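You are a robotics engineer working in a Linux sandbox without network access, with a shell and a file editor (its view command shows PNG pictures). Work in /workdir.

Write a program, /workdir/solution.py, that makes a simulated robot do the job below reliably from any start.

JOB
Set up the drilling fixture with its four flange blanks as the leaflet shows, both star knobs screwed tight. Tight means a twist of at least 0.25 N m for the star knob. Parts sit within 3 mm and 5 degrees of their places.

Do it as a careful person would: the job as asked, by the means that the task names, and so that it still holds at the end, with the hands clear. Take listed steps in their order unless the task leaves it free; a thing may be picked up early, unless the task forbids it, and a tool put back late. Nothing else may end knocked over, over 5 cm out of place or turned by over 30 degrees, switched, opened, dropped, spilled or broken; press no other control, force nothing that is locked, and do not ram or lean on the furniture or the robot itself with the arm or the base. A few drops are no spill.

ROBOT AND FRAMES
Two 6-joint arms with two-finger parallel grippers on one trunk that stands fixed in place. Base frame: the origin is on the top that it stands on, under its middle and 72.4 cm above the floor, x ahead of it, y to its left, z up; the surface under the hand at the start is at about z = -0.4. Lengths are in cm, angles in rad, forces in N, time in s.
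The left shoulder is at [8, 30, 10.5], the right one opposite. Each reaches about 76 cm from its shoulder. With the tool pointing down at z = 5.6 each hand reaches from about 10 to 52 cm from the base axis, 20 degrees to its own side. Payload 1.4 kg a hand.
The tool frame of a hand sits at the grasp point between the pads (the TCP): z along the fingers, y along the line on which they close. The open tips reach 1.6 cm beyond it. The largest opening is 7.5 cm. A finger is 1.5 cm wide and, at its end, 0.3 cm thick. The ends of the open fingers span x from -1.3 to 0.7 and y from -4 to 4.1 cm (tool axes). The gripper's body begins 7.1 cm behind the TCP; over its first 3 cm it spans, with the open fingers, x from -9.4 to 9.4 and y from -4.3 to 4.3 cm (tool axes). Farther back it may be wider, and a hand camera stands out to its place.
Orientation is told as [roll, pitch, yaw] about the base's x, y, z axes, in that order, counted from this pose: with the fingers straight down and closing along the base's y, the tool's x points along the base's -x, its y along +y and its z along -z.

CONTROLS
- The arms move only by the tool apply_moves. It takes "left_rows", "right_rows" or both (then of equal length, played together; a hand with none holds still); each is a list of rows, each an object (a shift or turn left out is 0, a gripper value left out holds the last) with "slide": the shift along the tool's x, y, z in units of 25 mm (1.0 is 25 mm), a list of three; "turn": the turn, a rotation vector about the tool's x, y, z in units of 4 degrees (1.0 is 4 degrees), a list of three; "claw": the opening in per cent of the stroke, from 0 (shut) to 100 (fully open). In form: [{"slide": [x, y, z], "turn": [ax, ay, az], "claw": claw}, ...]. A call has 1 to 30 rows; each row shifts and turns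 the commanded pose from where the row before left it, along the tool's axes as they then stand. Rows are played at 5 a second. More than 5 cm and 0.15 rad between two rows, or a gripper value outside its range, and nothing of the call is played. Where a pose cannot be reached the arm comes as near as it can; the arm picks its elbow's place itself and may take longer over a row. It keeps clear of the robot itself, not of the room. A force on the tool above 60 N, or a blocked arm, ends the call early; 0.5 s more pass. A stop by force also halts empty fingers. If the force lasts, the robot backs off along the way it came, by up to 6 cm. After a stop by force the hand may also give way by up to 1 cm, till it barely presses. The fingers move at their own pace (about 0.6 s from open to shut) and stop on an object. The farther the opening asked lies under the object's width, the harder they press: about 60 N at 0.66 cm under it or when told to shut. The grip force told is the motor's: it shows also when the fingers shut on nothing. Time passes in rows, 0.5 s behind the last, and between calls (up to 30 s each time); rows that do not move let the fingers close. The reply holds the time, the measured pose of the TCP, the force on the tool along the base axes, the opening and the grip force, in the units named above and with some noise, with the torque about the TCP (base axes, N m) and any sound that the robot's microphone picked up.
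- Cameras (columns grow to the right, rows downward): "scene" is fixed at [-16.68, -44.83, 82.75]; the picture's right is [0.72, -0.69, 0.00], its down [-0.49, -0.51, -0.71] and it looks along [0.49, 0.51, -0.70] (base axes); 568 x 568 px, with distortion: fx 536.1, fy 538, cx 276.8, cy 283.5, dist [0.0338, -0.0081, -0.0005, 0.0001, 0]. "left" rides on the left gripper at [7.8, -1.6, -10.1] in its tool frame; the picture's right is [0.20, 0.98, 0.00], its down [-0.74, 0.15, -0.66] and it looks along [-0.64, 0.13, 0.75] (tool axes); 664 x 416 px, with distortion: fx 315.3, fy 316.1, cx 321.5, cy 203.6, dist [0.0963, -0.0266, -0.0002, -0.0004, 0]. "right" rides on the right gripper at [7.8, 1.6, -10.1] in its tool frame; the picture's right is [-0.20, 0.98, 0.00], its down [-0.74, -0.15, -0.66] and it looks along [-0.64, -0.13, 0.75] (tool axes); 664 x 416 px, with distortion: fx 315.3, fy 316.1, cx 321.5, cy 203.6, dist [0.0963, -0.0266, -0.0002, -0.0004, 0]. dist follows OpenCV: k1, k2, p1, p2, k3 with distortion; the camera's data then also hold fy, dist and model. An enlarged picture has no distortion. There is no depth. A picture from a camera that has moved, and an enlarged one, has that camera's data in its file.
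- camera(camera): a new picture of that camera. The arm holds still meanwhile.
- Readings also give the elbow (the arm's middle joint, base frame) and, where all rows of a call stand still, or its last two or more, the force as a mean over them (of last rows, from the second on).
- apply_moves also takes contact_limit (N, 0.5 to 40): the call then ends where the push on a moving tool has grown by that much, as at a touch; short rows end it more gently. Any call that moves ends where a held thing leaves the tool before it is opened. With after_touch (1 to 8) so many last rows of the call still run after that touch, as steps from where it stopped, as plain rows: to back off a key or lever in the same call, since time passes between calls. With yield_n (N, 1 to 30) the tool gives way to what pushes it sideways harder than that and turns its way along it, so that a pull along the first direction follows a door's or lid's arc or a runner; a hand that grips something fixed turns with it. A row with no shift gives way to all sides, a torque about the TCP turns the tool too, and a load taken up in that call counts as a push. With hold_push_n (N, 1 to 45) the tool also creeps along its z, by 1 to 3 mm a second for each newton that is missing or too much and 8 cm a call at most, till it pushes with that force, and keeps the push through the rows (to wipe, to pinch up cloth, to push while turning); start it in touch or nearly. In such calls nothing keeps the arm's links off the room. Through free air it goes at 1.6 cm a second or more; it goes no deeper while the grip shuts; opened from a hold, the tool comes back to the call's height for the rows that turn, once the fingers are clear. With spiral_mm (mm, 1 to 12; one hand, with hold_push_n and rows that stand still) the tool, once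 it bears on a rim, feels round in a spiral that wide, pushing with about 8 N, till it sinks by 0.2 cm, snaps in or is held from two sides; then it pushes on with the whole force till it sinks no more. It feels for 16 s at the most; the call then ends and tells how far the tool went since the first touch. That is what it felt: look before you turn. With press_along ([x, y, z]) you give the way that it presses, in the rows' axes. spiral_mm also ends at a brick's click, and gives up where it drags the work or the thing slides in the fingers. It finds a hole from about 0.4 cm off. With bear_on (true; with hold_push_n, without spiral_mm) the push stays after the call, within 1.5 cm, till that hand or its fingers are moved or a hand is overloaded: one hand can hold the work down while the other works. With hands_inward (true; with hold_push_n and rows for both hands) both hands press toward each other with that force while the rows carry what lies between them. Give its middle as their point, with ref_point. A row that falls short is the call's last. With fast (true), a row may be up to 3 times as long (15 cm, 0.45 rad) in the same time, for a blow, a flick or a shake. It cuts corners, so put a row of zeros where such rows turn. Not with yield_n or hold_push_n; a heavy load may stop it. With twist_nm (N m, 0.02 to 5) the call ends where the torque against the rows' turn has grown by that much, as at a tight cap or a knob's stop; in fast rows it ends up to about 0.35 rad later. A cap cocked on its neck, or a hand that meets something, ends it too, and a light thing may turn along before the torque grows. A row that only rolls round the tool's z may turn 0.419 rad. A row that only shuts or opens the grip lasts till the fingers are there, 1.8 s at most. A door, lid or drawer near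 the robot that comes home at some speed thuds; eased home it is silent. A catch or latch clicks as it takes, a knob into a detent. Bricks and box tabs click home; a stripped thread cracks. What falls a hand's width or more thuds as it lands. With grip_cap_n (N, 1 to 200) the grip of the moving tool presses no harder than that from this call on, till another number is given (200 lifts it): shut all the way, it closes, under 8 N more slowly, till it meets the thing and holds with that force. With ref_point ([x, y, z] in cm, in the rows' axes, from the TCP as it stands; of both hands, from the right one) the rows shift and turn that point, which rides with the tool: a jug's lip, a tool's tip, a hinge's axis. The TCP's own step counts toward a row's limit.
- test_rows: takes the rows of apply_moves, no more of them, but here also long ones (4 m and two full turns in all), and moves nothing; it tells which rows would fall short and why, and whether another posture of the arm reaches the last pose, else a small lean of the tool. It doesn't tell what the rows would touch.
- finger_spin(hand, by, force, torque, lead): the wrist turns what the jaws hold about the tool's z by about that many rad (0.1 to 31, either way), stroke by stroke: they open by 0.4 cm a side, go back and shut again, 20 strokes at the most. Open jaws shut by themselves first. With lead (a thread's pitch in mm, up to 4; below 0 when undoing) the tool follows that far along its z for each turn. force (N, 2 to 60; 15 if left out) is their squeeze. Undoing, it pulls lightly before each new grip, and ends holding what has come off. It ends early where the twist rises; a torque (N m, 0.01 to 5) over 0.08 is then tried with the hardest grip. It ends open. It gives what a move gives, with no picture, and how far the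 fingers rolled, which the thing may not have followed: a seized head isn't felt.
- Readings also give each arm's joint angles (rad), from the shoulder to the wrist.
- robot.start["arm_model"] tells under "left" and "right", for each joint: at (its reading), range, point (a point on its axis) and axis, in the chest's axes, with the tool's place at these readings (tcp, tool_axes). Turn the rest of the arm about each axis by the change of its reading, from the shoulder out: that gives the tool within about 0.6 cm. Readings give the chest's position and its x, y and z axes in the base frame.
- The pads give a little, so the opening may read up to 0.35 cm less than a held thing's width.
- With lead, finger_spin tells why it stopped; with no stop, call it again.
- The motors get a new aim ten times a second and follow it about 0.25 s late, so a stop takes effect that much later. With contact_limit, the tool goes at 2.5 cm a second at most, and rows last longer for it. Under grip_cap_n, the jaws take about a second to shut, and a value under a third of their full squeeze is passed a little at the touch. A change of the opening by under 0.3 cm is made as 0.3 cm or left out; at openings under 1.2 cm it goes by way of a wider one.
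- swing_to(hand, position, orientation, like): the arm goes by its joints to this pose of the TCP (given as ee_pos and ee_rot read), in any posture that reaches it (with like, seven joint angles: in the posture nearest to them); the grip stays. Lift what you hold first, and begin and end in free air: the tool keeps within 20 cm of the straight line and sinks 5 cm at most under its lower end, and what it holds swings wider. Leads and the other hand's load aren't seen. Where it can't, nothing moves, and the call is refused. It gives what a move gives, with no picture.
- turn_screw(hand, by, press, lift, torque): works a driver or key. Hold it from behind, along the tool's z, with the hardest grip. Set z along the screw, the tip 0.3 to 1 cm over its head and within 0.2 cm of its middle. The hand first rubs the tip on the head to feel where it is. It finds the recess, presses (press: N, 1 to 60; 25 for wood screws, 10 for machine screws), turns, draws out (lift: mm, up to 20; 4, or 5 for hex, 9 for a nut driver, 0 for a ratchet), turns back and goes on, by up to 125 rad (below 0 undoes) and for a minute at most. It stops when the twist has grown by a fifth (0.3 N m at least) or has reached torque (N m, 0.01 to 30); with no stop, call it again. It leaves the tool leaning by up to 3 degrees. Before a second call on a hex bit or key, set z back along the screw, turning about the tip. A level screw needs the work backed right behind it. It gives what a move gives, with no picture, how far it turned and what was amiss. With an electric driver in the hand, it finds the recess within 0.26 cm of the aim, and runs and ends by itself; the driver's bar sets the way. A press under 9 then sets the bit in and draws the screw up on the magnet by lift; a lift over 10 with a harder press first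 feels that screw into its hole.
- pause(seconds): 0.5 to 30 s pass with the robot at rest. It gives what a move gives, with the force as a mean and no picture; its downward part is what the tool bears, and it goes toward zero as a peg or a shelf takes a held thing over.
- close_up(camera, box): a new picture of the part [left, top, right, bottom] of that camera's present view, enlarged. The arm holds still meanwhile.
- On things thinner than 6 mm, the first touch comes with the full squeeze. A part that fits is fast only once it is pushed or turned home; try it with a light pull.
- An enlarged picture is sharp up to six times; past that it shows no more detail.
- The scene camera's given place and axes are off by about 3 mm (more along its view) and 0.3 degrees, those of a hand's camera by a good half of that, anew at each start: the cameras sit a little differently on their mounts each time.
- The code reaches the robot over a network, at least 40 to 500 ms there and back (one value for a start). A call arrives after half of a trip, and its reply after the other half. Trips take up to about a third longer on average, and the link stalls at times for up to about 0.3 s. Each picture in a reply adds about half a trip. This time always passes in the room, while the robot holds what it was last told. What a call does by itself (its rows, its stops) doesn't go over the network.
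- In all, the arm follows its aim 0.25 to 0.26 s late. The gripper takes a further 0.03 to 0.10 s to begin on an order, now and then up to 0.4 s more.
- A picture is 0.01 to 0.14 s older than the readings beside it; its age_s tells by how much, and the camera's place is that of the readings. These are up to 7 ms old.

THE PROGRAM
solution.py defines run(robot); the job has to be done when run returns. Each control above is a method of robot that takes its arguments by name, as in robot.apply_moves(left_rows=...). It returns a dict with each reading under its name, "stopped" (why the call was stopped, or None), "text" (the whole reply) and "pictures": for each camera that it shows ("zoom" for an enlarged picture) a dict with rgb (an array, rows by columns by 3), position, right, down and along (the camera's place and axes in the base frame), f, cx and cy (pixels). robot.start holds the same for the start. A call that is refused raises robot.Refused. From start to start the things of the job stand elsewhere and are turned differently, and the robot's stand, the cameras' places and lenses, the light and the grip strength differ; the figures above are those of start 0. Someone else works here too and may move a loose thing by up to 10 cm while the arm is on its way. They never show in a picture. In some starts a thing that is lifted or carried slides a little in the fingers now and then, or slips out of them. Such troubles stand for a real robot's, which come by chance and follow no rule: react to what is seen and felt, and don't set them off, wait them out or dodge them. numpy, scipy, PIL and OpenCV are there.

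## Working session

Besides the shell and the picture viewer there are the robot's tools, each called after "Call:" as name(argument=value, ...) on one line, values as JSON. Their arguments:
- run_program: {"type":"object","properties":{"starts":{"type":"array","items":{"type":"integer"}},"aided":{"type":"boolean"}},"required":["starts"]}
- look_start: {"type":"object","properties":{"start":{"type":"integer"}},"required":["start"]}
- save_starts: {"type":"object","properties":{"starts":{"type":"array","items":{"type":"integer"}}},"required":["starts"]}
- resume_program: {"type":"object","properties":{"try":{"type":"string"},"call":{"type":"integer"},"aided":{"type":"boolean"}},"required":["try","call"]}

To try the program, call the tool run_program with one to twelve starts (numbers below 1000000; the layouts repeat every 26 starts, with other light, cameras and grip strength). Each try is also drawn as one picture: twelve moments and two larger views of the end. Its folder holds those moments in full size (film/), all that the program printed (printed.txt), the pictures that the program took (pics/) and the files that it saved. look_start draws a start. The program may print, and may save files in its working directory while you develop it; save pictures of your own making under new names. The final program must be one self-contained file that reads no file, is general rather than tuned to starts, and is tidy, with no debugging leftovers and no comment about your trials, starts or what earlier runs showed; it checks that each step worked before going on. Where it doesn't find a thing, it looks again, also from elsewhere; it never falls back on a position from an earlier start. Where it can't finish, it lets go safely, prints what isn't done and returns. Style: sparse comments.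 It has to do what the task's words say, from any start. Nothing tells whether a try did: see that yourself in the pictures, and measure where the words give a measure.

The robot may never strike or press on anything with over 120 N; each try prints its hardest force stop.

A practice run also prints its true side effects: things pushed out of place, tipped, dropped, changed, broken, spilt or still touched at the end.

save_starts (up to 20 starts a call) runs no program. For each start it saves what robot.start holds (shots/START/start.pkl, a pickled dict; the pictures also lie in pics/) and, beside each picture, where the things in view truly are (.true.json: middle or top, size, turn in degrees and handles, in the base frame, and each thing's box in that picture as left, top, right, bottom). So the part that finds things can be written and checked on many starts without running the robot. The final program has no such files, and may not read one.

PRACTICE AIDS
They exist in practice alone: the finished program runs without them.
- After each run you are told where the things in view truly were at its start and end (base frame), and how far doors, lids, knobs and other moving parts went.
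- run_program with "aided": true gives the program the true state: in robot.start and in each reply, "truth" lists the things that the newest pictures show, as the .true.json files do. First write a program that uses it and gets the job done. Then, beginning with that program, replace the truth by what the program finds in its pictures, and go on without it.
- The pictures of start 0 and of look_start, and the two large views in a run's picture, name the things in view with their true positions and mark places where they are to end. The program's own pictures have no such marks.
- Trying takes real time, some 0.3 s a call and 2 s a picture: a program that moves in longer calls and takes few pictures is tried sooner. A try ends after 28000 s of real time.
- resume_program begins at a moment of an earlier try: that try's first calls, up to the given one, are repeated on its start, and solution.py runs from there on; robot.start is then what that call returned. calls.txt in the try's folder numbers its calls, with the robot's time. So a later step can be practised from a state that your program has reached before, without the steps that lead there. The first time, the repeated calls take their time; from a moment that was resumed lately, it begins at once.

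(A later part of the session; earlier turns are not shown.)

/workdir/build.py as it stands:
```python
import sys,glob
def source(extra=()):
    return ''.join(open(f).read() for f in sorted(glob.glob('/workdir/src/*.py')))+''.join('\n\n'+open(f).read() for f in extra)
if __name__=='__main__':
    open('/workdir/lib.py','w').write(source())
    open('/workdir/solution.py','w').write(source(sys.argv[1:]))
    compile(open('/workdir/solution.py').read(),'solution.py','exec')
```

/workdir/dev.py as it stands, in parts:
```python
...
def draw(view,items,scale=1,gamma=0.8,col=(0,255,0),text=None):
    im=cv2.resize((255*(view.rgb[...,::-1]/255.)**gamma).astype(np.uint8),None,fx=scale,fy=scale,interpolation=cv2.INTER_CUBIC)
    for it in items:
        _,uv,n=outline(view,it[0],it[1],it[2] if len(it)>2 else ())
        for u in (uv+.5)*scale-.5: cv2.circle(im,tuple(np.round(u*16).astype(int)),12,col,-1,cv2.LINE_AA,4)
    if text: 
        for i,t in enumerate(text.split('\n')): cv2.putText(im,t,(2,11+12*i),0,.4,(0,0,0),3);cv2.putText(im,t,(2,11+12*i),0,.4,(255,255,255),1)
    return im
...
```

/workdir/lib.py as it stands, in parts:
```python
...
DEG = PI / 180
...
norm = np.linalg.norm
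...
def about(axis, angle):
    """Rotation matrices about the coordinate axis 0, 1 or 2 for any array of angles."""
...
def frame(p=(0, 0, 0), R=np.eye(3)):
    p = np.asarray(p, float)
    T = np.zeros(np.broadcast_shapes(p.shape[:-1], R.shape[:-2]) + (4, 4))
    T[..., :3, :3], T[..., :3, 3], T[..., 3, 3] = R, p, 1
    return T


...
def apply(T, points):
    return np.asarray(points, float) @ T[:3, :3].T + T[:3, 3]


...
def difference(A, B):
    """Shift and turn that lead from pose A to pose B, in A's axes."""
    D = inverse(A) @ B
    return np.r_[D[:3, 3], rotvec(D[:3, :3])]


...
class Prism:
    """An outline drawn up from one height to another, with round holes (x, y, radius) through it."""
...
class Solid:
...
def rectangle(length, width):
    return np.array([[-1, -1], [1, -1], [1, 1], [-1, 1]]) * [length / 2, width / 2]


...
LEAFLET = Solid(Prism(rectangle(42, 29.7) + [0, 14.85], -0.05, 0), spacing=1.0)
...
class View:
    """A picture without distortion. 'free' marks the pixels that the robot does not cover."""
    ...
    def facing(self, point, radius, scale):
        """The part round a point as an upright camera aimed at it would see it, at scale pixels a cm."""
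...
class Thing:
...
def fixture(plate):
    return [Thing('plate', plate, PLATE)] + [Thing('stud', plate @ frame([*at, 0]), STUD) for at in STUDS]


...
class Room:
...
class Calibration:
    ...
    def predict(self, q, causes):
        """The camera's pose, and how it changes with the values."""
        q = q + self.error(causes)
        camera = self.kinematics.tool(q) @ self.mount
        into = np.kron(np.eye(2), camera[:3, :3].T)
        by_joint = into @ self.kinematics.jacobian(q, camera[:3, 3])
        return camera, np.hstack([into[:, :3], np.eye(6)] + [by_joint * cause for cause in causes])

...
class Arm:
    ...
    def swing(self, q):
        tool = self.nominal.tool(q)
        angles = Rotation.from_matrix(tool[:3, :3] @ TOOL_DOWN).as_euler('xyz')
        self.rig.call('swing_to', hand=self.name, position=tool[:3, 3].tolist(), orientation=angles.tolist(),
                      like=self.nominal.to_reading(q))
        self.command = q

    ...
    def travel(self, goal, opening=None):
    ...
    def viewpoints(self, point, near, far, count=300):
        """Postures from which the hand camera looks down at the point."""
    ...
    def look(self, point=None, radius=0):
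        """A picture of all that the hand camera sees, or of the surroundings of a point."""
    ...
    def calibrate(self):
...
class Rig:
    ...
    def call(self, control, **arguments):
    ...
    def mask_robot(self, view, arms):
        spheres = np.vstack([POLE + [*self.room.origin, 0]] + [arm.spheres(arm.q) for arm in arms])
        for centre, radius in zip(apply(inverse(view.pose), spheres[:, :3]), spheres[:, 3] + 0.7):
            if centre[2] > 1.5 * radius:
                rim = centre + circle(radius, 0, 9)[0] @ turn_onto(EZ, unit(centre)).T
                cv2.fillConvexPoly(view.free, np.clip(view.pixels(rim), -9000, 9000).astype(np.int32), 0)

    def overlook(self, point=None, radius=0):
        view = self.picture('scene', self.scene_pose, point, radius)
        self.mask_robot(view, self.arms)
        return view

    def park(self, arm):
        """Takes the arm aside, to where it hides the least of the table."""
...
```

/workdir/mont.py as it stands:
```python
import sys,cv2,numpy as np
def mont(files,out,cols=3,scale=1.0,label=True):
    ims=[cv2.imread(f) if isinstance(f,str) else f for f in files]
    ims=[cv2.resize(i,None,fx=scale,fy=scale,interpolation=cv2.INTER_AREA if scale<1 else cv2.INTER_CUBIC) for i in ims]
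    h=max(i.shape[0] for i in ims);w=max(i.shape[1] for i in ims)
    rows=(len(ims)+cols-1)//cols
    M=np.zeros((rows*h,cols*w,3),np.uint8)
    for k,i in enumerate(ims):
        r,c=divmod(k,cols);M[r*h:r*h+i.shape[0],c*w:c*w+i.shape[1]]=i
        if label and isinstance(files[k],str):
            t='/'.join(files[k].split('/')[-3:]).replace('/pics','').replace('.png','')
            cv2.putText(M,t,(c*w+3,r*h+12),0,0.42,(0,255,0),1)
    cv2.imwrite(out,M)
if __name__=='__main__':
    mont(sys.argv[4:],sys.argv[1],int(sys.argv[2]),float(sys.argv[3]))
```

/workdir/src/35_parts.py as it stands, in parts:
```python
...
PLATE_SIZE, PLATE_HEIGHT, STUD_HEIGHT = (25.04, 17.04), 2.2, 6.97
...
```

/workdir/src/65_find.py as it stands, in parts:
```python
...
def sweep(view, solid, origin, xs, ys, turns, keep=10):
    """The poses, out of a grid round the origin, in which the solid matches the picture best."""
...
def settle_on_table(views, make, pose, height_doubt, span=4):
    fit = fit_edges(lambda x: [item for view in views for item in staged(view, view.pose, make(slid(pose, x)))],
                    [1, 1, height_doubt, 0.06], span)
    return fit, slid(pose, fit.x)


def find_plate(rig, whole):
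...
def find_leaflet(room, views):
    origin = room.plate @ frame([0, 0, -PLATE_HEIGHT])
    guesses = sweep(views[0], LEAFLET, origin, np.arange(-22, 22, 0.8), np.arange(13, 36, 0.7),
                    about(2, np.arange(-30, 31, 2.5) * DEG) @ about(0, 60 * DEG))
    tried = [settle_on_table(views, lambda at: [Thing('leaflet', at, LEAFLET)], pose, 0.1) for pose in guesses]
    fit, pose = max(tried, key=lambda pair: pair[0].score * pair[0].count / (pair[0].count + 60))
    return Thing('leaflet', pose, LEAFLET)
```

View /tmp/a.png

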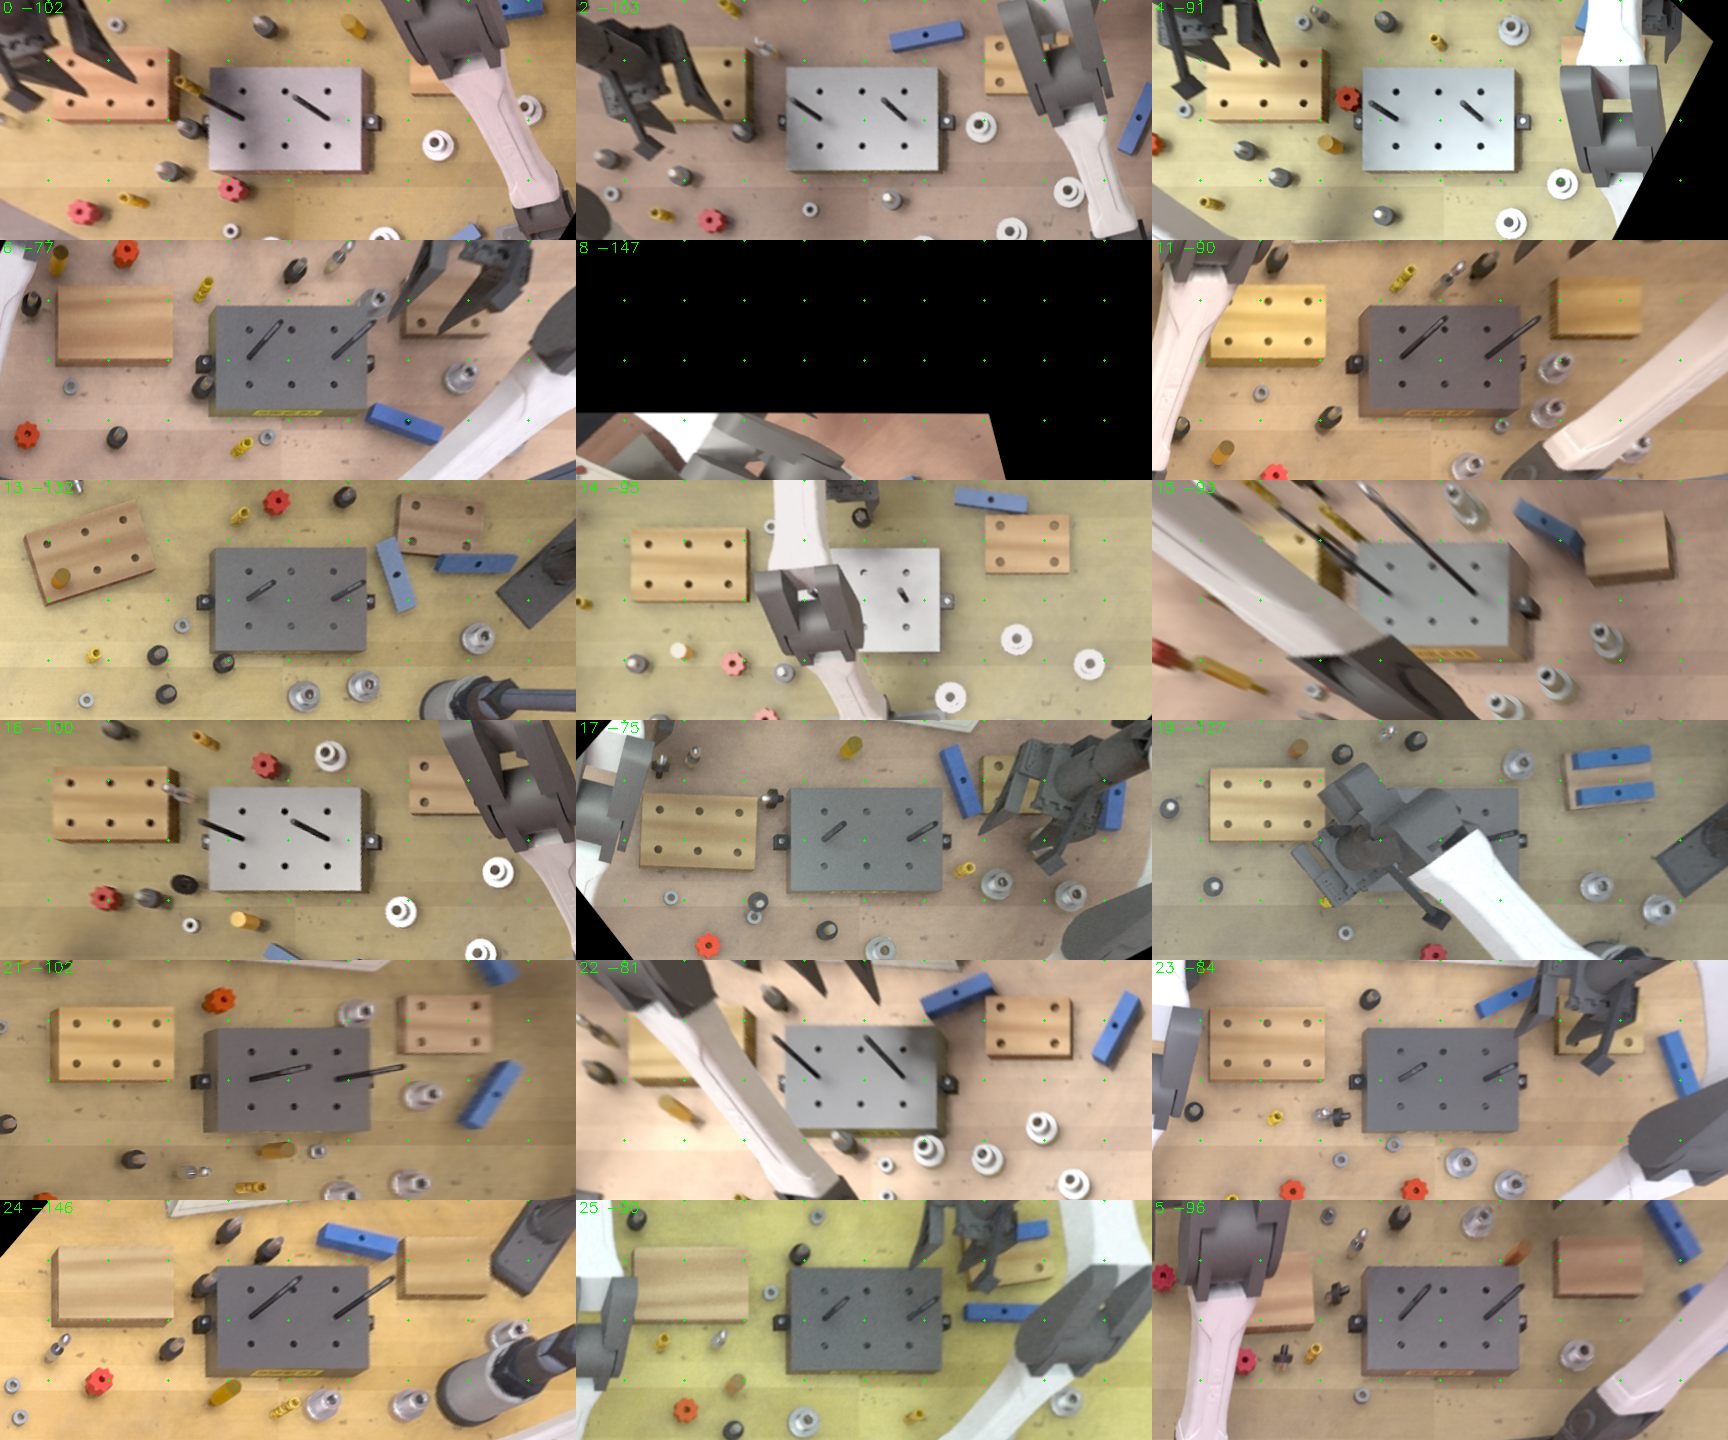

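```bash
cd /workdir && cat >> src/35_parts.py <<'E'
BOARDS = [(Solid(Prism(rectangle(19.2, 11.8), 0, 1.6), spacing=0.6), -1),
          (Solid(Prism(rectangle(14, 9.6), 0, 1.2), spacing=0.6), 1)]
E
cat >> src/65_find.py <<'E'


def find_board(room, view, solid, side):
    origin = room.plate @ frame([28 * side, 7, -PLATE_HEIGHT])
    guesses = sweep(view.facing(origin[:3, 3], 26, 6), solid, origin, np.arange(-9, 9, 0.6), np.arange(-12, 12, 0.6),
                    about(2, np.arange(-45, 46, 5) * DEG), 4)
    tried = [settle_on_table([view], lambda at: [Thing('board', at, solid)], pose, 0.1, 7) for pose in guesses]
    fit, pose = max(tried, key=lambda pair: pair[0].score * pair[0].count / (pair[0].count + 40))
    return fit.score * fit.count / (fit.count + 20), Thing('board', pose, solid)
E
cat > exp/e5.py <<'E'
import pickle, time, os, traceback
def run(robot):
    cv2.setNumThreads(1)
    log=[];t0=time.time()
    try: go(robot,log)
    except Exception: print(traceback.format_exc()[-500:])
    pickle.dump(log,open('log.pkl','wb'));print('real',round(time.time()-t0))
def go(robot,log):
    rig=Rig(robot);room=rig.room;truth={};call=rig.call
    def spy(c,**k):
        r=call(c,**k)
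        for t in r.get('truth',[]): truth[(t['name'],tuple(np.round(np.array(t['centre'])/1.5)))]=t
        return r
    rig.call=spy
    def rec(tag,v,**k): log.append(dict(tag=tag,png=cv2.imencode('.png',v.rgb)[1],free=cv2.imencode('.png',v.free)[1],f=v.f,c=v.centre,pose=v.pose,**k));return v
    for a in rig.arms: a.swing(a.q+[0,-.1,0,0,0,0]);rig.park(a)
    w=rec('whole',rig.overlook());room.plate=find_plate(rig,w);room.level=room.plate[2,3]-PLATE_HEIGHT
    room.furniture=fixture(room.plate)+[find_leaflet(room,[w])];sc=[]
    for solid,side in BOARDS:
        s,b=find_board(room,rec('board',rig.overlook(apply(room.plate,[28*side,7,-1]),22)),solid,side);room.furniture.append(b);sc.append(s)
    info=dict(tag='info',plate=room.plate,furn=[t.pose for t in room.furniture],truth=truth,sc=sc);log.insert(0,info)
    for u in(110,284,458):
        for v in(110,284,458):
            z=rig.call('close_up',camera='scene',box=[u-110,v-110,u+110,v+110])['pictures']['zoom'];V=View(z['rgb'],z['f'],(z['cx'],z['cy']),rig.scene_pose);rig.mask_robot(V,rig.arms);rec('tile',V)
    for t in list(truth.values()): rec('zoom',rig.overlook(np.array(t['centre']),9),t=t)
    arms=sorted(rig.arms,key=lambda a:-norm(a.true.base-room.plate[:3,3]))
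    for a in arms:
        for v in a.calibrate(): rec('cal',v,h=a.name)
        info[a.name]=dict(S=list(a.calibration.sightings),v=a.calibration.values,res=[difference(a.calibration.predict(q,c)[0],s) for q,c,s,_ in a.calibration.sightings])
        def visit(p,near,far):
            Q=a.viewpoints(p,near,far)
            if not len(Q): return False
            try: a.travel(Q[abs(Q-a.q).max(1).argmin()]);return True
            except Trouble as e: print(str(e)[:60])
        for p in([-45*a.side,12,-2],[-45*a.side,-15,-2],[-18*a.side,-24,-2]):
            if visit(apply(room.plate,p),30,42): rec('survey',a.look(),h=a.name)
        mine=[t for t in truth.values() if np.sign(t['centre'][1]+.01)==a.side]
        for t in sorted(mine,key=lambda t:np.arctan2(*(t['centre']-a.true.base)[1::-1])*a.side):
            if visit(np.array(t['centre']),17,25): rec('close',a.look(np.array(t['centre']),9 if 'clamp' in t['name'] else 6),h=a.name,t=t,q=a.q)
        rig.park(a)
E
python build.py exp/e5.py
```

```text
(no output)
```

Call:
run_program(starts=[0,1,3,8,13,14,15,17,19,24], aided=true)

```text
start 0: the program ran to its end; ended at 126 s after 100 calls; force stops 0; side effects: none; picture: runs/011_start0/film.png
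truly, at the start (base frame, cm): locating pin middle [50.4, 10.5, 1.4], turned 160.0 degrees; flange blank middle [11.5, -0.6, 0.7], turned 161.0 degrees; locating pin middle [30.3, 31.0, 1.4], turned -128.0 degrees; flange blank middle [28.1, -28.5, 0.7], turned 54.0 degrees; locating pin middle [36.5, 26.2, 1.4], turned -31.0 degrees; flange blank middle [14.0, 18.2, 0.7], turned 75.0 degrees; locating pin middle [14.1, 35.1, 1.4], turned 143.0 degrees; flange blank middle [25.5, -12.8, 0.7], turned -48.0 degrees; tooling ball middle [44.4, 55.7, 2.2], turned 151.0 degrees; brass setting puck middle [46.8, -4.1, 1.5], turned -139.0 degrees; lift spring middle [43.8, 25.1, 1.1], turned -43.0 degrees; bridge clamp middle [45.1, -29.0, 0.5], turned 86.0 degrees; thick washer middle [57.3, 35.8, 0.0], turned -159.0 degrees; lift spring middle [27.1, 38.0, 1.1], turned 179.0 degrees; bridge clamp middle [7.8, -10.9, 0.5], turned 112.0 degrees; thick washer middle [19.0, 24.2, 0.0], turned 125.0 degrees
truly, at the end (base frame, cm): locating pin middle [50.4, 10.5, 1.4], turned 160.0 degrees; flange blank middle [11.5, -0.6, 0.7], turned 161.0 degrees; locating pin middle [30.3, 31.0, 1.4], turned -128.0 degrees; flange blank middle [28.1, -28.5, 0.7], turned 54.0 degrees; locating pin middle [35.1, 35.7, 1.2], turned 34.0 degrees; flange blank middle [14.0, 18.2, 0.7], turned 75.0 degrees; locating pin middle [14.1, 35.1, 1.4], turned 143.0 degrees; flange blank middle [25.5, -12.8, 0.7], turned -48.0 degrees; tooling ball middle [44.4, 55.7, 2.2], turned 151.0 degrees; brass setting puck middle [46.8, -4.1, 1.5], turned -139.0 degrees; lift spring middle [43.8, 25.1, 1.1], turned -43.0 degrees; bridge clamp middle [45.1, -29.0, 0.5], turned 86.0 degrees; thick washer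 middle [57.3, 35.8, 0.0], turned -159.0 degrees; lift spring middle [27.1, 38.0, 1.1], turned 179.0 degrees; bridge clamp middle [7.8, -10.9, 0.5], turned 112.0 degrees; thick washer middle [19.0, 24.2, 0.0], turned 125.0 degrees
real 155

start 1: the program ran to its end; ended at 157 s after 102 calls; force stops 0; side effects: none; picture: runs/011_start1/film.png
truly, at the start (base frame, cm): locating pin middle [50.8, 28.0, 1.5], turned 96.0 degrees; flange blank middle [51.3, -16.4, 0.7], turned -105.0 degrees; locating pin middle [45.8, -4.5, 1.5], turned 137.0 degrees; flange blank middle [8.5, -14.0, 0.7], turned -7.0 degrees; locating pin middle [44.1, 7.5, 1.5], turned -89.0 degrees; flange blank middle [18.4, -34.7, 0.7], turned -153.0 degrees; flange blank middle [39.0, -43.7, 0.7], turned -36.0 degrees; tooling ball middle [21.1, -10.5, 0.7], turned 8.0 degrees; brass setting puck middle [14.6, 14.8, 1.6], turned -155.0 degrees; lift spring middle [15.9, 22.9, 1.2], turned -136.0 degrees; bridge clamp middle [30.1, -31.4, 0.6], turned 177.0 degrees; thick washer middle [18.4, -13.8, 0.0], turned -156.0 degrees; lift spring middle [11.9, -1.3, 1.2], turned -7.0 degrees; bridge clamp middle [52.1, -39.5, 0.7], turned -2.0 degrees; thick washer middle [47.3, 1.5, 0.0], turned 7.0 degrees; star knob middle [23.9, 10.6, 0.8], turned -121.0 degrees
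truly, at the end (base frame, cm): locating pin middle [50.8, 28.0, 1.5], turned 96.0 degrees; flange blank middle [51.3, -16.4, 0.7], turned -105.0 degrees; locating pin middle [45.8, -4.5, 1.5], turned 137.0 degrees; flange blank middle [8.5, -14.0, 0.7], turned -7.0 degrees; locating pin middle [44.1, 7.5, 1.5], turned -89.0 degrees; flange blank middle [18.4, -34.7, 0.7], turned -153.0 degrees; locating pin middle [26.3, 26.6, 1.5], turned 53.0 degrees; flange blank middle [39.0, -43.7, 0.7], turned -36.0 degrees; tooling ball middle [21.1, -10.5, 0.7], turned 8.0 degrees; brass setting puck middle [14.6, 14.8, 1.6], turned -155.0 degrees; lift spring middle [15.9, 22.9, 1.2], turned -136.0 degrees; bridge clamp middle [30.1, -31.4, 0.6], turned 177.0 degrees; thick washer middle [18.4, -13.8, 0.0], turned -156.0 degrees; lift spring middle [11.9, -1.3, 1.2], turned -7.0 degrees; bridge clamp middle [52.1, -39.5, 0.7], turned -2.0 degrees; thick washer middle [47.3, 1.5, 0.0], turned 7.0 degrees
real 171

start 3: the program ran to its end; ended at 117 s after 99 calls; force stops 0; side effects: none; picture: runs/011_start3/film.png
truly, at the start (base frame, cm): locating pin middle [5.4, 13.5, 1.5], turned -35.0 degrees; flange blank middle [26.9, -47.3, 0.8], turned -8.0 degrees; flange blank middle [42.4, -55.3, 0.8], turned 156.0 degrees; locating pin middle [28.2, 8.4, 1.5], turned -77.0 degrees; flange blank middle [38.9, -44.6, 0.8], turned 6.0 degrees; locating pin middle [48.0, 26.2, 1.3], turned 66.0 degrees; flange blank middle [14.3, -24.1, 0.8], turned 118.0 degrees; tooling ball middle [40.0, 3.8, 2.3], turned -37.0 degrees; brass setting puck middle [23.2, -23.6, 1.0], turned -82.0 degrees; lift spring middle [27.1, 13.8, 1.3], turned 151.0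 degrees; bridge clamp middle [55.9, -42.8, 1.2], turned 33.0 degrees; thick washer middle [35.2, 3.5, 0.1], turned 171.0 degrees; lift spring middle [16.9, -11.5, 1.3], turned 51.0 degrees; bridge clamp middle [49.4, -21.6, 0.6], turned 86.0 degrees; thick washer middle [25.0, 24.8, 0.1], turned 127.0 degrees; star knob middle [48.5, 19.3, 0.9], turned -38.0 degrees
truly, at the end (base frame, cm): locating pin middle [5.4, 13.5, 1.5], turned -35.0 degrees; flange blank middle [26.9, -47.3, 0.8], turned -8.0 degrees; flange blank middle [42.4, -55.3, 0.8], turned 156.0 degrees; locating pin middle [28.2, 8.4, 1.5], turned -77.0 degrees; flange blank middle [38.9, -44.6, 0.8], turned 6.0 degrees; locating pin middle [48.0, 26.2, 1.3], turned 66.0 degrees; flange blank middle [14.3, -24.1, 0.8], turned 118.0 degrees; tooling ball middle [40.0, 3.8, 2.3], turned -37.0 degrees; brass setting puck middle [23.2, -23.6, 1.0], turned -82.0 degrees; lift spring middle [27.1, 13.8, 1.3], turned 151.0 degrees; bridge clamp middle [55.9, -42.8, 1.2], turned 33.0 degrees; thick washer middle [35.2, 3.5, 0.1], turned 171.0 degrees; lift spring middle [16.9, -11.5, 1.3], turned 51.0 degrees; bridge clamp middle [49.4, -21.6, 0.6], turned 86.0 degrees; star knob middle [48.5, 19.3, 0.9], turned -38.0 degrees; star knob middle [18.2, 9.5, 0.9], turned -52.0 degrees
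real 145

start 8: the program ran to its end; ended at 117 s after 99 calls; force stops 0; side effects: none; picture: runs/011_start8/film.png
truly, at the start (base frame, cm): locating pin middle [31.2, 53.8, 1.8], turned 167.0 degrees; flange blank middle [17.0, 17.2, 1.0], turned 21.0 degrees; locating pin middle [38.9, 41.3, 1.8], turned 109.0 degrees; flange blank middle [15.3, -18.0, 1.0], turned -106.0 degrees; locating pin middle [38.1, 26.7, 1.8], turned -59.0 degrees; flange blank middle [22.7, -9.5, 1.0], turned -173.0 degrees; locating pin middle [34.2, 32.9, 1.5], turned -134.0 degrees; flange blank middle [5.3, -15.9, 1.0], turned 42.0 degrees; tooling ball middle [52.6, 10.5, 2.5], turned 83.0 degrees; brass setting puck middle [51.0, 50.9, 1.9], turned -43.0 degrees; lift spring middle [23.3, 36.2, 1.5], turned 80.0 degrees; bridge clamp middle [10.7, -1.9, 0.9], turned 106.0 degrees; thick washer middle [58.6, 38.8, 0.3], turned -143.0 degrees; lift spring middle [48.9, 7.2, 1.5], turned -19.0 degrees; bridge clamp middle [23.3, -28.0, 0.9], turned -36.0 degrees; thick washer middle [36.4, 47.7, 0.3], turned 20.0 degrees
truly, at the end (base frame, cm): locating pin middle [31.2, 53.8, 1.8], turned 167.0 degrees; flange blank middle [17.0, 17.2, 1.0], turned 21.0 degrees; locating pin middle [38.9, 41.3, 1.8], turned 109.0 degrees; flange blank middle [15.3, -18.0, 1.0], turned -106.0 degrees; locating pin middle [38.1, 26.7, 1.8], turned -59.0 degrees; flange blank middle [22.7, -9.5, 1.0], turned -173.0 degrees; locating pin middle [34.2, 32.9, 1.5], turned -134.0 degrees; flange blank middle [5.3, -15.9, 1.0], turned 42.0 degrees; tooling ball middle [52.6, 10.5, 2.5], turned 83.0 degrees; brass setting puck middle [51.0, 50.9, 1.9], turned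 -43.0 degrees; lift spring middle [23.3, 36.2, 1.5], turned 80.0 degrees; bridge clamp middle [10.7, -1.9, 0.9], turned 106.0 degrees; thick washer middle [58.6, 38.8, 0.3], turned -143.0 degrees; lift spring middle [48.9, 7.2, 1.5], turned -19.0 degrees; bridge clamp middle [23.3, -28.0, 0.9], turned -36.0 degrees; thick washer middle [36.4, 47.7, 0.3], turned 20.0 degrees
real 147

start 13: the program ran to its end; ended at 120 s after 102 calls; force stops 0; side effects: none; picture: runs/011_start13/film.png
truly, at the start (base frame, cm): locating pin middle [34.9, 34.4, 1.5], turned -1.0 degrees; flange blank middle [6.5, -11.0, 0.8], turned 153.0 degrees; locating pin middle [40.7, 31.1, 1.5], turned 65.0 degrees; flange blank middle [0.6, 12.1, 0.8], turned 35.0 degrees; locating pin middle [32.3, 23.9, 1.5], turned 166.0 degrees; flange blank middle [18.9, 16.9, 0.8], turned 132.0 degrees; locating pin middle [39.1, -9.5, 1.5], turned -24.0 degrees; flange blank middle [13.5, 8.5, 0.8], turned -8.0 degrees; tooling ball middle [71.6, 21.0, 0.8], turned -114.0 degrees; brass setting puck middle [60.8, 35.0, 2.2], turned -95.0 degrees; lift spring middle [48.4, 5.4, 1.3], turned 76.0 degrees; bridge clamp middle [16.4, -18.8, 0.8], turned -133.0 degrees; thick washer middle [43.1, 44.3, 0.1], turned -155.0 degrees; lift spring middle [47.8, 38.9, 1.3], turned -159.0 degrees; bridge clamp middle [23.6, -7.8, 0.7], turned -24.0 degrees; thick washer middle [41.5, 23.9, 0.1], turned 26.0 degrees
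truly, at the end (base frame, cm): locating pin middle [34.9, 34.4, 1.5], turned -1.0 degrees; flange blank middle [6.5, -11.0, 0.8], turned 153.0 degrees; locating pin middle [40.7, 31.1, 1.5], turned 65.0 degrees; flange blank middle [0.6, 12.1, 0.8], turned 35.0 degrees; locating pin middle [32.3, 23.9, 1.5], turned 166.0 degrees; flange blank middle [18.9, 16.9, 0.8], turned 132.0 degrees; locating pin middle [39.1, -9.5, 1.5], turned -24.0 degrees; flange blank middle [13.5, 8.5, 0.8], turned -8.0 degrees; tooling ball middle [71.6, 21.0, 0.8], turned -114.0 degrees; brass setting puck middle [60.8, 35.0, 2.2], turned -95.0 degrees; lift spring middle [48.4, 5.4, 1.3], turned 76.0 degrees; bridge clamp middle [16.4, -18.8, 0.8], turned -133.0 degrees; thick washer middle [43.1, 44.3, 0.1], turned -155.0 degrees; lift spring middle [47.8, 38.9, 1.3], turned -159.0 degrees; bridge clamp middle [23.6, -7.8, 0.7], turned -24.0 degrees; thick washer middle [41.5, 23.9, 0.1], turned 26.0 degrees
real 157

start 14: the program ran to its end; ended at 125 s after 102 calls; force stops 0; side effects: none; picture: runs/011_start14/film.png
truly, at the start (base frame, cm): locating pin middle [11.7, 6.3, 1.4], turned 66.0 degrees; flange blank middle [4.8, -51.2, 0.6], turned -133.0 degrees; locating pin middle [21.9, 9.1, 1.4], turned -80.0 degrees; flange blank middle [11.9, -42.0, 0.6], turned 18.0 degrees; locating pin middle [18.3, -15.0, 1.4], turned 89.0 degrees; flange blank middle [20.5, -53.8, 0.6], turned -169.0 degrees; locating pin middle [42.6, -30.1, 1.4], turned -82.0 degrees; flange blank middle [15.4, -65.5, 0.6], turned -56.0 degrees; tooling ball middle [47.6, 17.2, 2.1], turned 10.0 degrees; brass setting puck middle [23.1, 1.2, 1.5], turned 24.0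 degrees; bridge clamp middle [43.8, -51.6, 0.5], turned 77.0 degrees; thick washer middle [43.0, -14.6, -0.1], turned -88.0 degrees; lift spring middle [32.7, 17.3, 1.1], turned -69.0 degrees; bridge clamp middle [56.9, -58.2, 0.5], turned -173.0 degrees; thick washer middle [5.8, 14.6, -0.1], turned -22.0 degrees; star knob middle [10.7, -11.3, 0.7], turned 85.0 degrees
truly, at the end (base frame, cm): locating pin middle [11.7, 6.3, 1.4], turned 66.0 degrees; flange blank middle [4.8, -51.2, 0.6], turned -133.0 degrees; locating pin middle [21.9, 9.1, 1.4], turned -80.0 degrees; flange blank middle [11.9, -42.0, 0.6], turned 18.0 degrees; locating pin middle [18.3, -15.0, 1.4], turned 89.0 degrees; flange blank middle [20.5, -53.8, 0.6], turned -169.0 degrees; locating pin middle [42.6, -30.1, 1.4], turned -82.0 degrees; flange blank middle [15.4, -65.5, 0.6], turned -56.0 degrees; tooling ball middle [47.6, 17.2, 2.1], turned 10.0 degrees; brass setting puck middle [23.1, 1.2, 1.5], turned 24.0 degrees; lift spring middle [16.5, -24.4, 1.1], turned 27.0 degrees; bridge clamp middle [43.8, -51.6, 0.5], turned 77.0 degrees; thick washer middle [43.0, -14.6, -0.1], turned -88.0 degrees; lift spring middle [32.7, 17.3, 1.1], turned -69.0 degrees; bridge clamp middle [56.9, -58.2, 0.5], turned -173.0 degrees; thick washer middle [5.8, 14.6, -0.1], turned -22.0 degrees
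real 154

start 15: the program ran to its end; ended at 108 s after 102 calls; force stops 0; side effects: none; picture: runs/011_start15/film.png
truly, at the start (base frame, cm): locating pin middle [54.7, 18.0, 1.3], turned -95.0 degrees; flange blank middle [51.8, -22.9, 0.9], turned 40.0 degrees; locating pin middle [42.0, -4.7, 1.6], turned 170.0 degrees; flange blank middle [16.9, -28.1, 0.9], turned -83.0 degrees; locating pin middle [57.3, 3.3, 1.6], turned 38.0 degrees; flange blank middle [27.4, -45.7, 0.9], turned 152.0 degrees; locating pin middle [15.1, 0.3, 1.6], turned 147.0 degrees; flange blank middle [20.8, -36.5, 0.9], turned 95.0 degrees; tooling ball middle [47.6, -14.0, 2.4], turned -107.0 degrees; brass setting puck middle [23.8, 15.1, 1.7], turned 168.0 degrees; lift spring middle [56.8, 11.8, 1.3], turned 25.0 degrees; bridge clamp middle [46.2, -37.5, 1.0], turned 54.0 degrees; lift spring middle [48.5, -3.5, 1.3], turned 169.0 degrees; bridge clamp middle [59.5, -50.1, 0.7], turned 75.0 degrees; thick washer middle [22.8, 5.5, 0.2], turned 152.0 degrees; star knob middle [29.2, 28.4, 1.0], turned 132.0 degrees
truly, at the end (base frame, cm): locating pin middle [54.7, 18.0, 1.3], turned -95.0 degrees; flange blank middle [51.8, -22.9, 0.9], turned 40.0 degrees; locating pin middle [42.0, -4.7, 1.6], turned 170.0 degrees; flange blank middle [16.9, -28.1, 0.9], turned -83.0 degrees; locating pin middle [57.3, 3.3, 1.6], turned 38.0 degrees; flange blank middle [27.4, -45.7, 0.9], turned 152.0 degrees; locating pin middle [15.1, 0.3, 1.6], turned 147.0 degrees; flange blank middle [20.8, -36.5, 0.9], turned 95.0 degrees; tooling ball middle [47.6, -14.0, 2.4], turned -107.0 degrees; brass setting puck middle [23.8, 15.1, 1.7], turned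 168.0 degrees; lift spring middle [56.8, 11.8, 1.3], turned 25.0 degrees; bridge clamp middle [46.2, -37.5, 1.0], turned 54.0 degrees; lift spring middle [48.5, -3.5, 1.3], turned 169.0 degrees; bridge clamp middle [59.5, -50.1, 0.7], turned 75.0 degrees; thick washer middle [22.8, 5.5, 0.2], turned 152.0 degrees; star knob middle [22.2, -1.9, 1.0], turned -51.0 degrees
real 142

start 17: the program ran to its end; ended at 155 s after 100 calls; force stops 0; side effects: none; picture: runs/011_start17/film.png
truly, at the start (base frame, cm): locating pin middle [24.9, 1.5, 0.9], turned 28.0 degrees; flange blank middle [38.0, -36.8, 0.1], turned 101.0 degrees; locating pin middle [23.1, -10.8, 0.9], turned -32.0 degrees; flange blank middle [39.1, -49.2, 0.1], turned -146.0 degrees; locating pin middle [42.2, 3.4, 0.6], turned 14.0 degrees; flange blank middle [46.8, -42.9, 0.1], turned 16.0 degrees; locating pin middle [42.8, 22.7, 0.5], turned -173.0 degrees; flange blank middle [22.3, -20.9, 0.1], turned 11.0 degrees; tooling ball middle [45.1, 17.9, 1.6], turned 27.0 degrees; brass setting puck middle [53.1, -6.9, 1.0], turned -91.0 degrees; lift spring middle [38.5, -30.4, 0.6], turned -27.0 degrees; bridge clamp middle [57.2, -51.6, 0.0], turned -172.0 degrees; thick washer middle [22.6, 1.1, -0.6], turned 114.0 degrees; lift spring middle [12.6, -13.1, 0.6], turned 19.0 degrees; bridge clamp middle [52.8, -26.4, 0.0], turned -145.0 degrees; thick washer middle [22.3, 15.4, -0.6], turned -153.0 degrees
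truly, at the end (base frame, cm): locating pin middle [24.9, 1.5, 0.9], turned 28.0 degrees; flange blank middle [38.0, -36.8, 0.1], turned 101.0 degrees; locating pin middle [23.1, -10.8, 0.9], turned -32.0 degrees; flange blank middle [39.1, -49.2, 0.1], turned -146.0 degrees; locating pin middle [42.2, 3.4, 0.6], turned 14.0 degrees; flange blank middle [46.8, -42.9, 0.1], turned 16.0 degrees; locating pin middle [42.8, 22.7, 0.5], turned -173.0 degrees; flange blank middle [22.3, -20.9, 0.1], turned 11.0 degrees; tooling ball middle [45.1, 17.9, 1.6], turned 27.0 degrees; brass setting puck middle [53.1, -6.9, 1.0], turned -91.0 degrees; lift spring middle [38.5, -30.4, 0.6], turned -27.0 degrees; bridge clamp middle [57.2, -51.6, 0.0], turned -172.0 degrees; thick washer middle [22.6, 1.1, -0.6], turned 114.0 degrees; lift spring middle [12.6, -13.1, 0.6], turned 19.0 degrees; bridge clamp middle [52.8, -26.4, 0.0], turned -145.0 degrees; thick washer middle [22.3, 15.4, -0.6], turned -153.0 degrees
real 166

start 19: the program ran to its end; ended at 144 s after 102 calls; force stops 0; side effects: none; picture: runs/011_start19/film.png
truly, at the start (base frame, cm): locating pin middle [50.2, 2.6, 1.9], turned -93.0 degrees; flange blank middle [36.7, -9.5, 1.1], turned -143.0 degrees; locating pin middle [65.8, 42.1, 1.9], turned 60.0 degrees; flange blank middle [12.5, -7.6, 1.1], turned 124.0 degrees; locating pin middle [51.1, 44.1, 1.9], turned 30.0 degrees; flange blank middle [3.1, -13.7, 1.1], turned 34.0 degrees; locating pin middle [55.8, 13.7, 1.9], turned -158.0 degrees; tooling ball middle [54.2, 6.5, 2.6], turned -80.0 degrees; brass setting puck middle [60.9, 19.4, 2.0], turned -105.0 degrees; lift spring middle [37.6, 30.1, 1.6],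 turned -58.0 degrees; bridge clamp middle [23.4, -18.6, 1.6], turned -121.0 degrees; thick washer middle [31.5, 30.7, 0.4], turned -5.0 degrees; lift spring middle [23.6, 36.7, 1.6], turned -113.0 degrees; bridge clamp middle [28.6, -21.7, 1.6], turned -121.0 degrees; thick washer middle [49.0, 16.0, 0.4], turned 77.0 degrees; star knob middle [33.3, 49.7, 1.2], turned -117.0 degrees
truly, at the end (base frame, cm): locating pin middle [50.2, 2.6, 1.9], turned -93.0 degrees; flange blank middle [36.7, -9.5, 1.1], turned -143.0 degrees; locating pin middle [65.8, 42.1, 1.9], turned 60.0 degrees; flange blank middle [12.5, -7.6, 1.1], turned 124.0 degrees; locating pin middle [51.1, 44.1, 1.9], turned 30.0 degrees; flange blank middle [3.1, -13.7, 1.1], turned 34.0 degrees; locating pin middle [55.8, 13.7, 1.9], turned -158.0 degrees; flange blank middle [12.8, 8.8, 1.1], turned -103.0 degrees; tooling ball middle [54.2, 6.5, 2.6], turned -80.0 degrees; brass setting puck middle [60.9, 19.4, 2.0], turned -105.0 degrees; lift spring middle [37.6, 30.1, 1.6], turned -58.0 degrees; bridge clamp middle [23.4, -18.6, 1.6], turned -121.0 degrees; thick washer middle [31.5, 30.7, 0.4], turned -5.0 degrees; lift spring middle [23.6, 36.7, 1.6], turned -113.0 degrees; bridge clamp middle [28.6, -21.7, 1.6], turned -121.0 degrees; thick washer middle [49.0, 16.0, 0.4], turned 77.0 degrees
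real 162

start 24: the program ran to its end; ended at 123 s after 102 calls; force stops 0; side effects: none; picture: runs/011_start24/film.png
truly, at the start (base frame, cm): flange blank middle [16.2, 25.7, 0.3], turned -133.0 degrees; locating pin middle [47.7, 12.4, 1.0], turned 23.0 degrees; flange blank middle [19.8, 16.4, 0.3], turned -137.0 degrees; locating pin middle [46.2, 24.2, 1.0], turned 27.0 degrees; flange blank middle [7.9, 8.1, 0.3], turned -19.0 degrees; locating pin middle [49.4, 2.6, 1.0], turned -147.0 degrees; flange blank middle [0.8, -10.8, 0.3], turned -154.0 degrees; tooling ball middle [61.9, 35.6, 1.8], turned 177.0 degrees; brass setting puck middle [35.0, 25.8, 1.1], turned 105.0 degrees; lift spring middle [43.9, 43.3, 0.7], turned 143.0 degrees; bridge clamp middle [30.7, -9.0, 0.1], turned -159.0 degrees; thick washer middle [64.3, 42.8, -0.4], turned -131.0 degrees; lift spring middle [25.1, 21.4, 0.7], turned -134.0 degrees; bridge clamp middle [-8.6, 17.9, 0.1], turned -123.0 degrees; thick washer middle [60.2, 46.5, -0.4], turned -168.0 degrees; star knob middle [29.9, 38.8, 0.4], turned 179.0 degrees
truly, at the end (base frame, cm): locating pin middle [42.2, 1.5, 1.0], turned -89.0 degrees; flange blank middle [16.2, 25.7, 0.3], turned -133.0 degrees; locating pin middle [47.7, 12.4, 1.0], turned 23.0 degrees; flange blank middle [19.8, 16.4, 0.3], turned -137.0 degrees; locating pin middle [46.2, 24.2, 1.0], turned 27.0 degrees; flange blank middle [7.9, 8.1, 0.3], turned -19.0 degrees; locating pin middle [49.4, 2.6, 1.0], turned -147.0 degrees; flange blank middle [0.8, -10.8, 0.3], turned -154.0 degrees; tooling ball middle [61.9, 35.6, 1.8], turned 177.0 degrees; brass setting puck middle [35.0, 25.8, 1.1], turned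 105.0 degrees; lift spring middle [43.9, 43.3, 0.7], turned 143.0 degrees; bridge clamp middle [30.7, -9.0, 0.1], turned -159.0 degrees; thick washer middle [64.3, 42.8, -0.4], turned -131.0 degrees; lift spring middle [25.1, 21.4, 0.7], turned -134.0 degrees; bridge clamp middle [-8.6, 17.9, 0.1], turned -123.0 degrees; thick washer middle [60.2, 46.5, -0.4], turned -168.0 degrees
no free way for the right arm
real 153
```

```bash
cd /workdir && cat >> dev.py <<'E'
KIND={'locating pin':'pin','flange blank':'flange','tooling ball':'ball','brass setting puck':'puck','lift spring':'spring','bridge clamp':'clamp','thick washer':'washer','star knob':'knob'}
def logview(e): return View(cv2.imdecode(e['png'],1),e['f'],e['c'],e['pose'],cv2.imdecode(e['free'],0))
def loadrun(d):
    log=pickle.load(open(d+'/log.pkl','rb'));I=log[0];room=Room();room.plate=I['plate'];room.level=room.plate[2,3]-PLATE_HEIGHT
    room.furniture=fixture(room.plate)+[Thing('leaflet',I['furn'][3],LEAFLET)]+[Thing('board',p,b[0]) for p,b in zip(I['furn'][4:],BOARDS)]
    return room,I,log[1:]
RUNS=[0,1,3,8,13,14,15,17,19,24]
E
cat > t_b.py <<'E'
from dev import *
np.set_printoptions(precision=2)
ims=[]
for s in RUNS:
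    room,I,log=loadrun(f'runs/011_start{s}');T=list(I['truth'].values())
    print(s,len(T),'dz',round(room.level-np.median([t['foot_top_z'][0] for t in T]),2),np.array(I['sc']),*[(len(I[h]['S']),np.sqrt(np.mean(np.square(I[h]['res']),0))*[1,1,1,57,57,57]) for h in('left','right')])
    ims+=[draw(logview(e),[(t.solid,t.pose) for t in room.furniture[4:]],.33) for e in log if e['tag']=='board']
mont(ims,'/tmp/a.png',10,1)
room,I,log=loadrun('runs/011_start0')
ims=[]
for e in log:
    if e.get('h')=='left':
        v=logview(e).facing(np.array([36,31,1.]),9,8);ims.append(draw(v,[],1,text=e['tag']+' %.0f %.0f %.0f'%tuple(v.pose[:3,3])))
mont(ims,'/tmp/b.png',12,1);mont(['/tmp/a.png','/tmp/b.png'],'/tmp/a.png',1,1,False)
E
python t_b.py
```

```text
0 17 dz -0.31 [0.46 0.79] (6, array([0.09, 0.06, 0.05, 0.18, 0.21, 0.09])) (6, array([0.08, 0.08, 0.09, 0.13, 0.16, 0.18]))
1 17 dz 0.36 [0.54 0.81] (6, array([0.08, 0.11, 0.05, 0.09, 0.32, 0.09])) (6, array([0.09, 0.09, 0.05, 0.25, 0.27, 0.14]))
3 17 dz -0.2 [0.47 0.71] (6, array([0.13, 0.16, 0.14, 0.24, 0.21, 0.27])) (6, array([0.12, 0.06, 0.05, 0.18, 0.16, 0.15]))
8 16 dz 0.21 [0.53 0.81] (6, array([0.09, 0.08, 0.05, 0.24, 0.16, 0.12])) (6, array([0.1 , 0.13, 0.08, 0.21, 0.17, 0.13]))
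13 16 dz 0.64 [0.53 0.49] (6, array([0.12, 0.14, 0.05, 0.11, 0.37, 0.36])) (6, array([0.06, 0.11, 0.08, 0.13, 0.12, 0.12]))
14 17 dz 0.02 [0.58 0.78] (6, array([0.13, 0.09, 0.11, 0.13, 0.23, 0.37])) (6, array([0.05, 0.06, 0.02, 0.28, 0.12, 0.12]))
15 18 dz -0.8 [0.53 0.79] (6, array([0.12, 0.13, 0.08, 0.19, 0.18, 0.08])) (6, array([0.11, 0.09, 0.03, 0.22, 0.19, 0.09]))
17 16 dz 0.26 [0.54 0.7 ] (6, array([0.09, 0.08, 0.09, 0.28, 0.27, 0.18])) (6, array([0.12, 0.07, 0.06, 0.12, 0.25, 0.11]))
19 17 dz -0.65 [0.68 0.51] (6, array([0.11, 0.13, 0.04, 0.29, 0.26, 0.13])) (6, array([0.15, 0.07, 0.09, 0.25, 0.1 , 0.19]))
24 17 dz -0.43 [0.52 0.73] (6, array([0.07, 0.06, 0.03, 0.19, 0.14, 0.1 ])) (6, array([0.12, 0.1 , 0.11, 0.28, 0.16, 0.09]))
```

View /tmp/a.png

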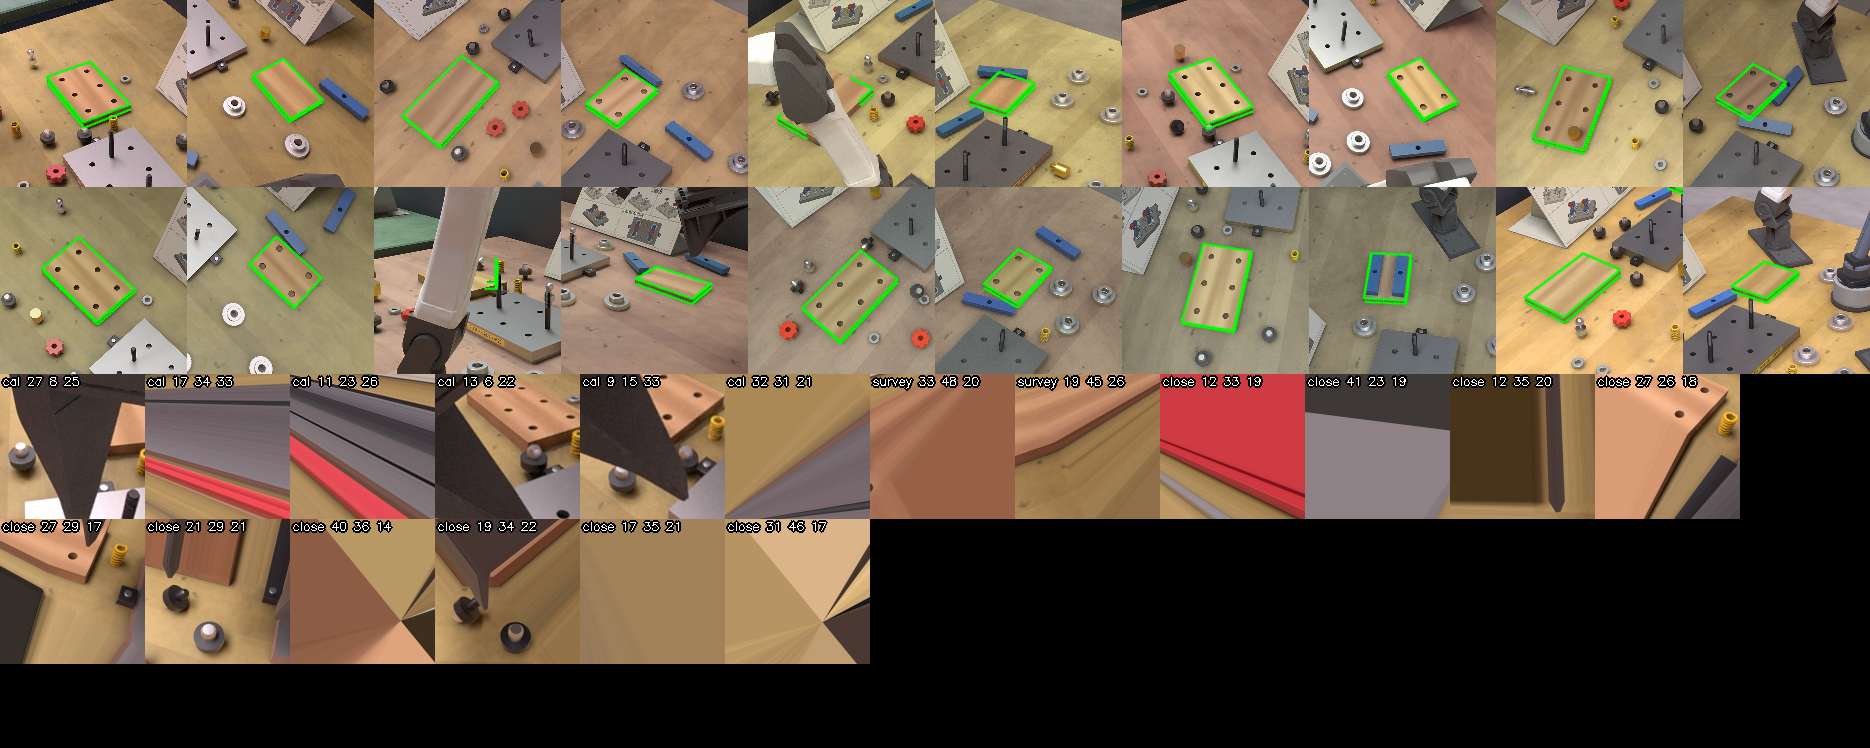

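```bash
cd /workdir
cat > t_b.py <<'E'
from dev import *
rows=[]
for s in RUNS:
    room,I,log=loadrun(f'runs/011_start{s}')
    off=np.mean([I[h]['v'][:3] for h in('left','right')],0)*0
    for tag in('zoom','close'):
        for k in('pin','ball','puck','spring','flange','washer','knob','clamp'):
            E=sorted([e for e in log if e['tag']==tag and KIND.get(e['t']['name'])==k],key=lambda e:-e['t']['tilt'])
            r={'clamp':7,'flange':4}.get(k,3.2)
            rows.append(cv2.resize(draw(logview(E[0]).facing(np.array(E[0]['t']['centre']),r,56/r),[],1,1),(112,112)) if E else np.zeros((112,112,3),np.uint8))
mont(rows,'/tmp/a.png',16,1)
print([logview(e).rgb.shape for e in log[-2:]])
E
python t_b.py
```

```text
[(415, 664, 3), (415, 664, 3)]
```

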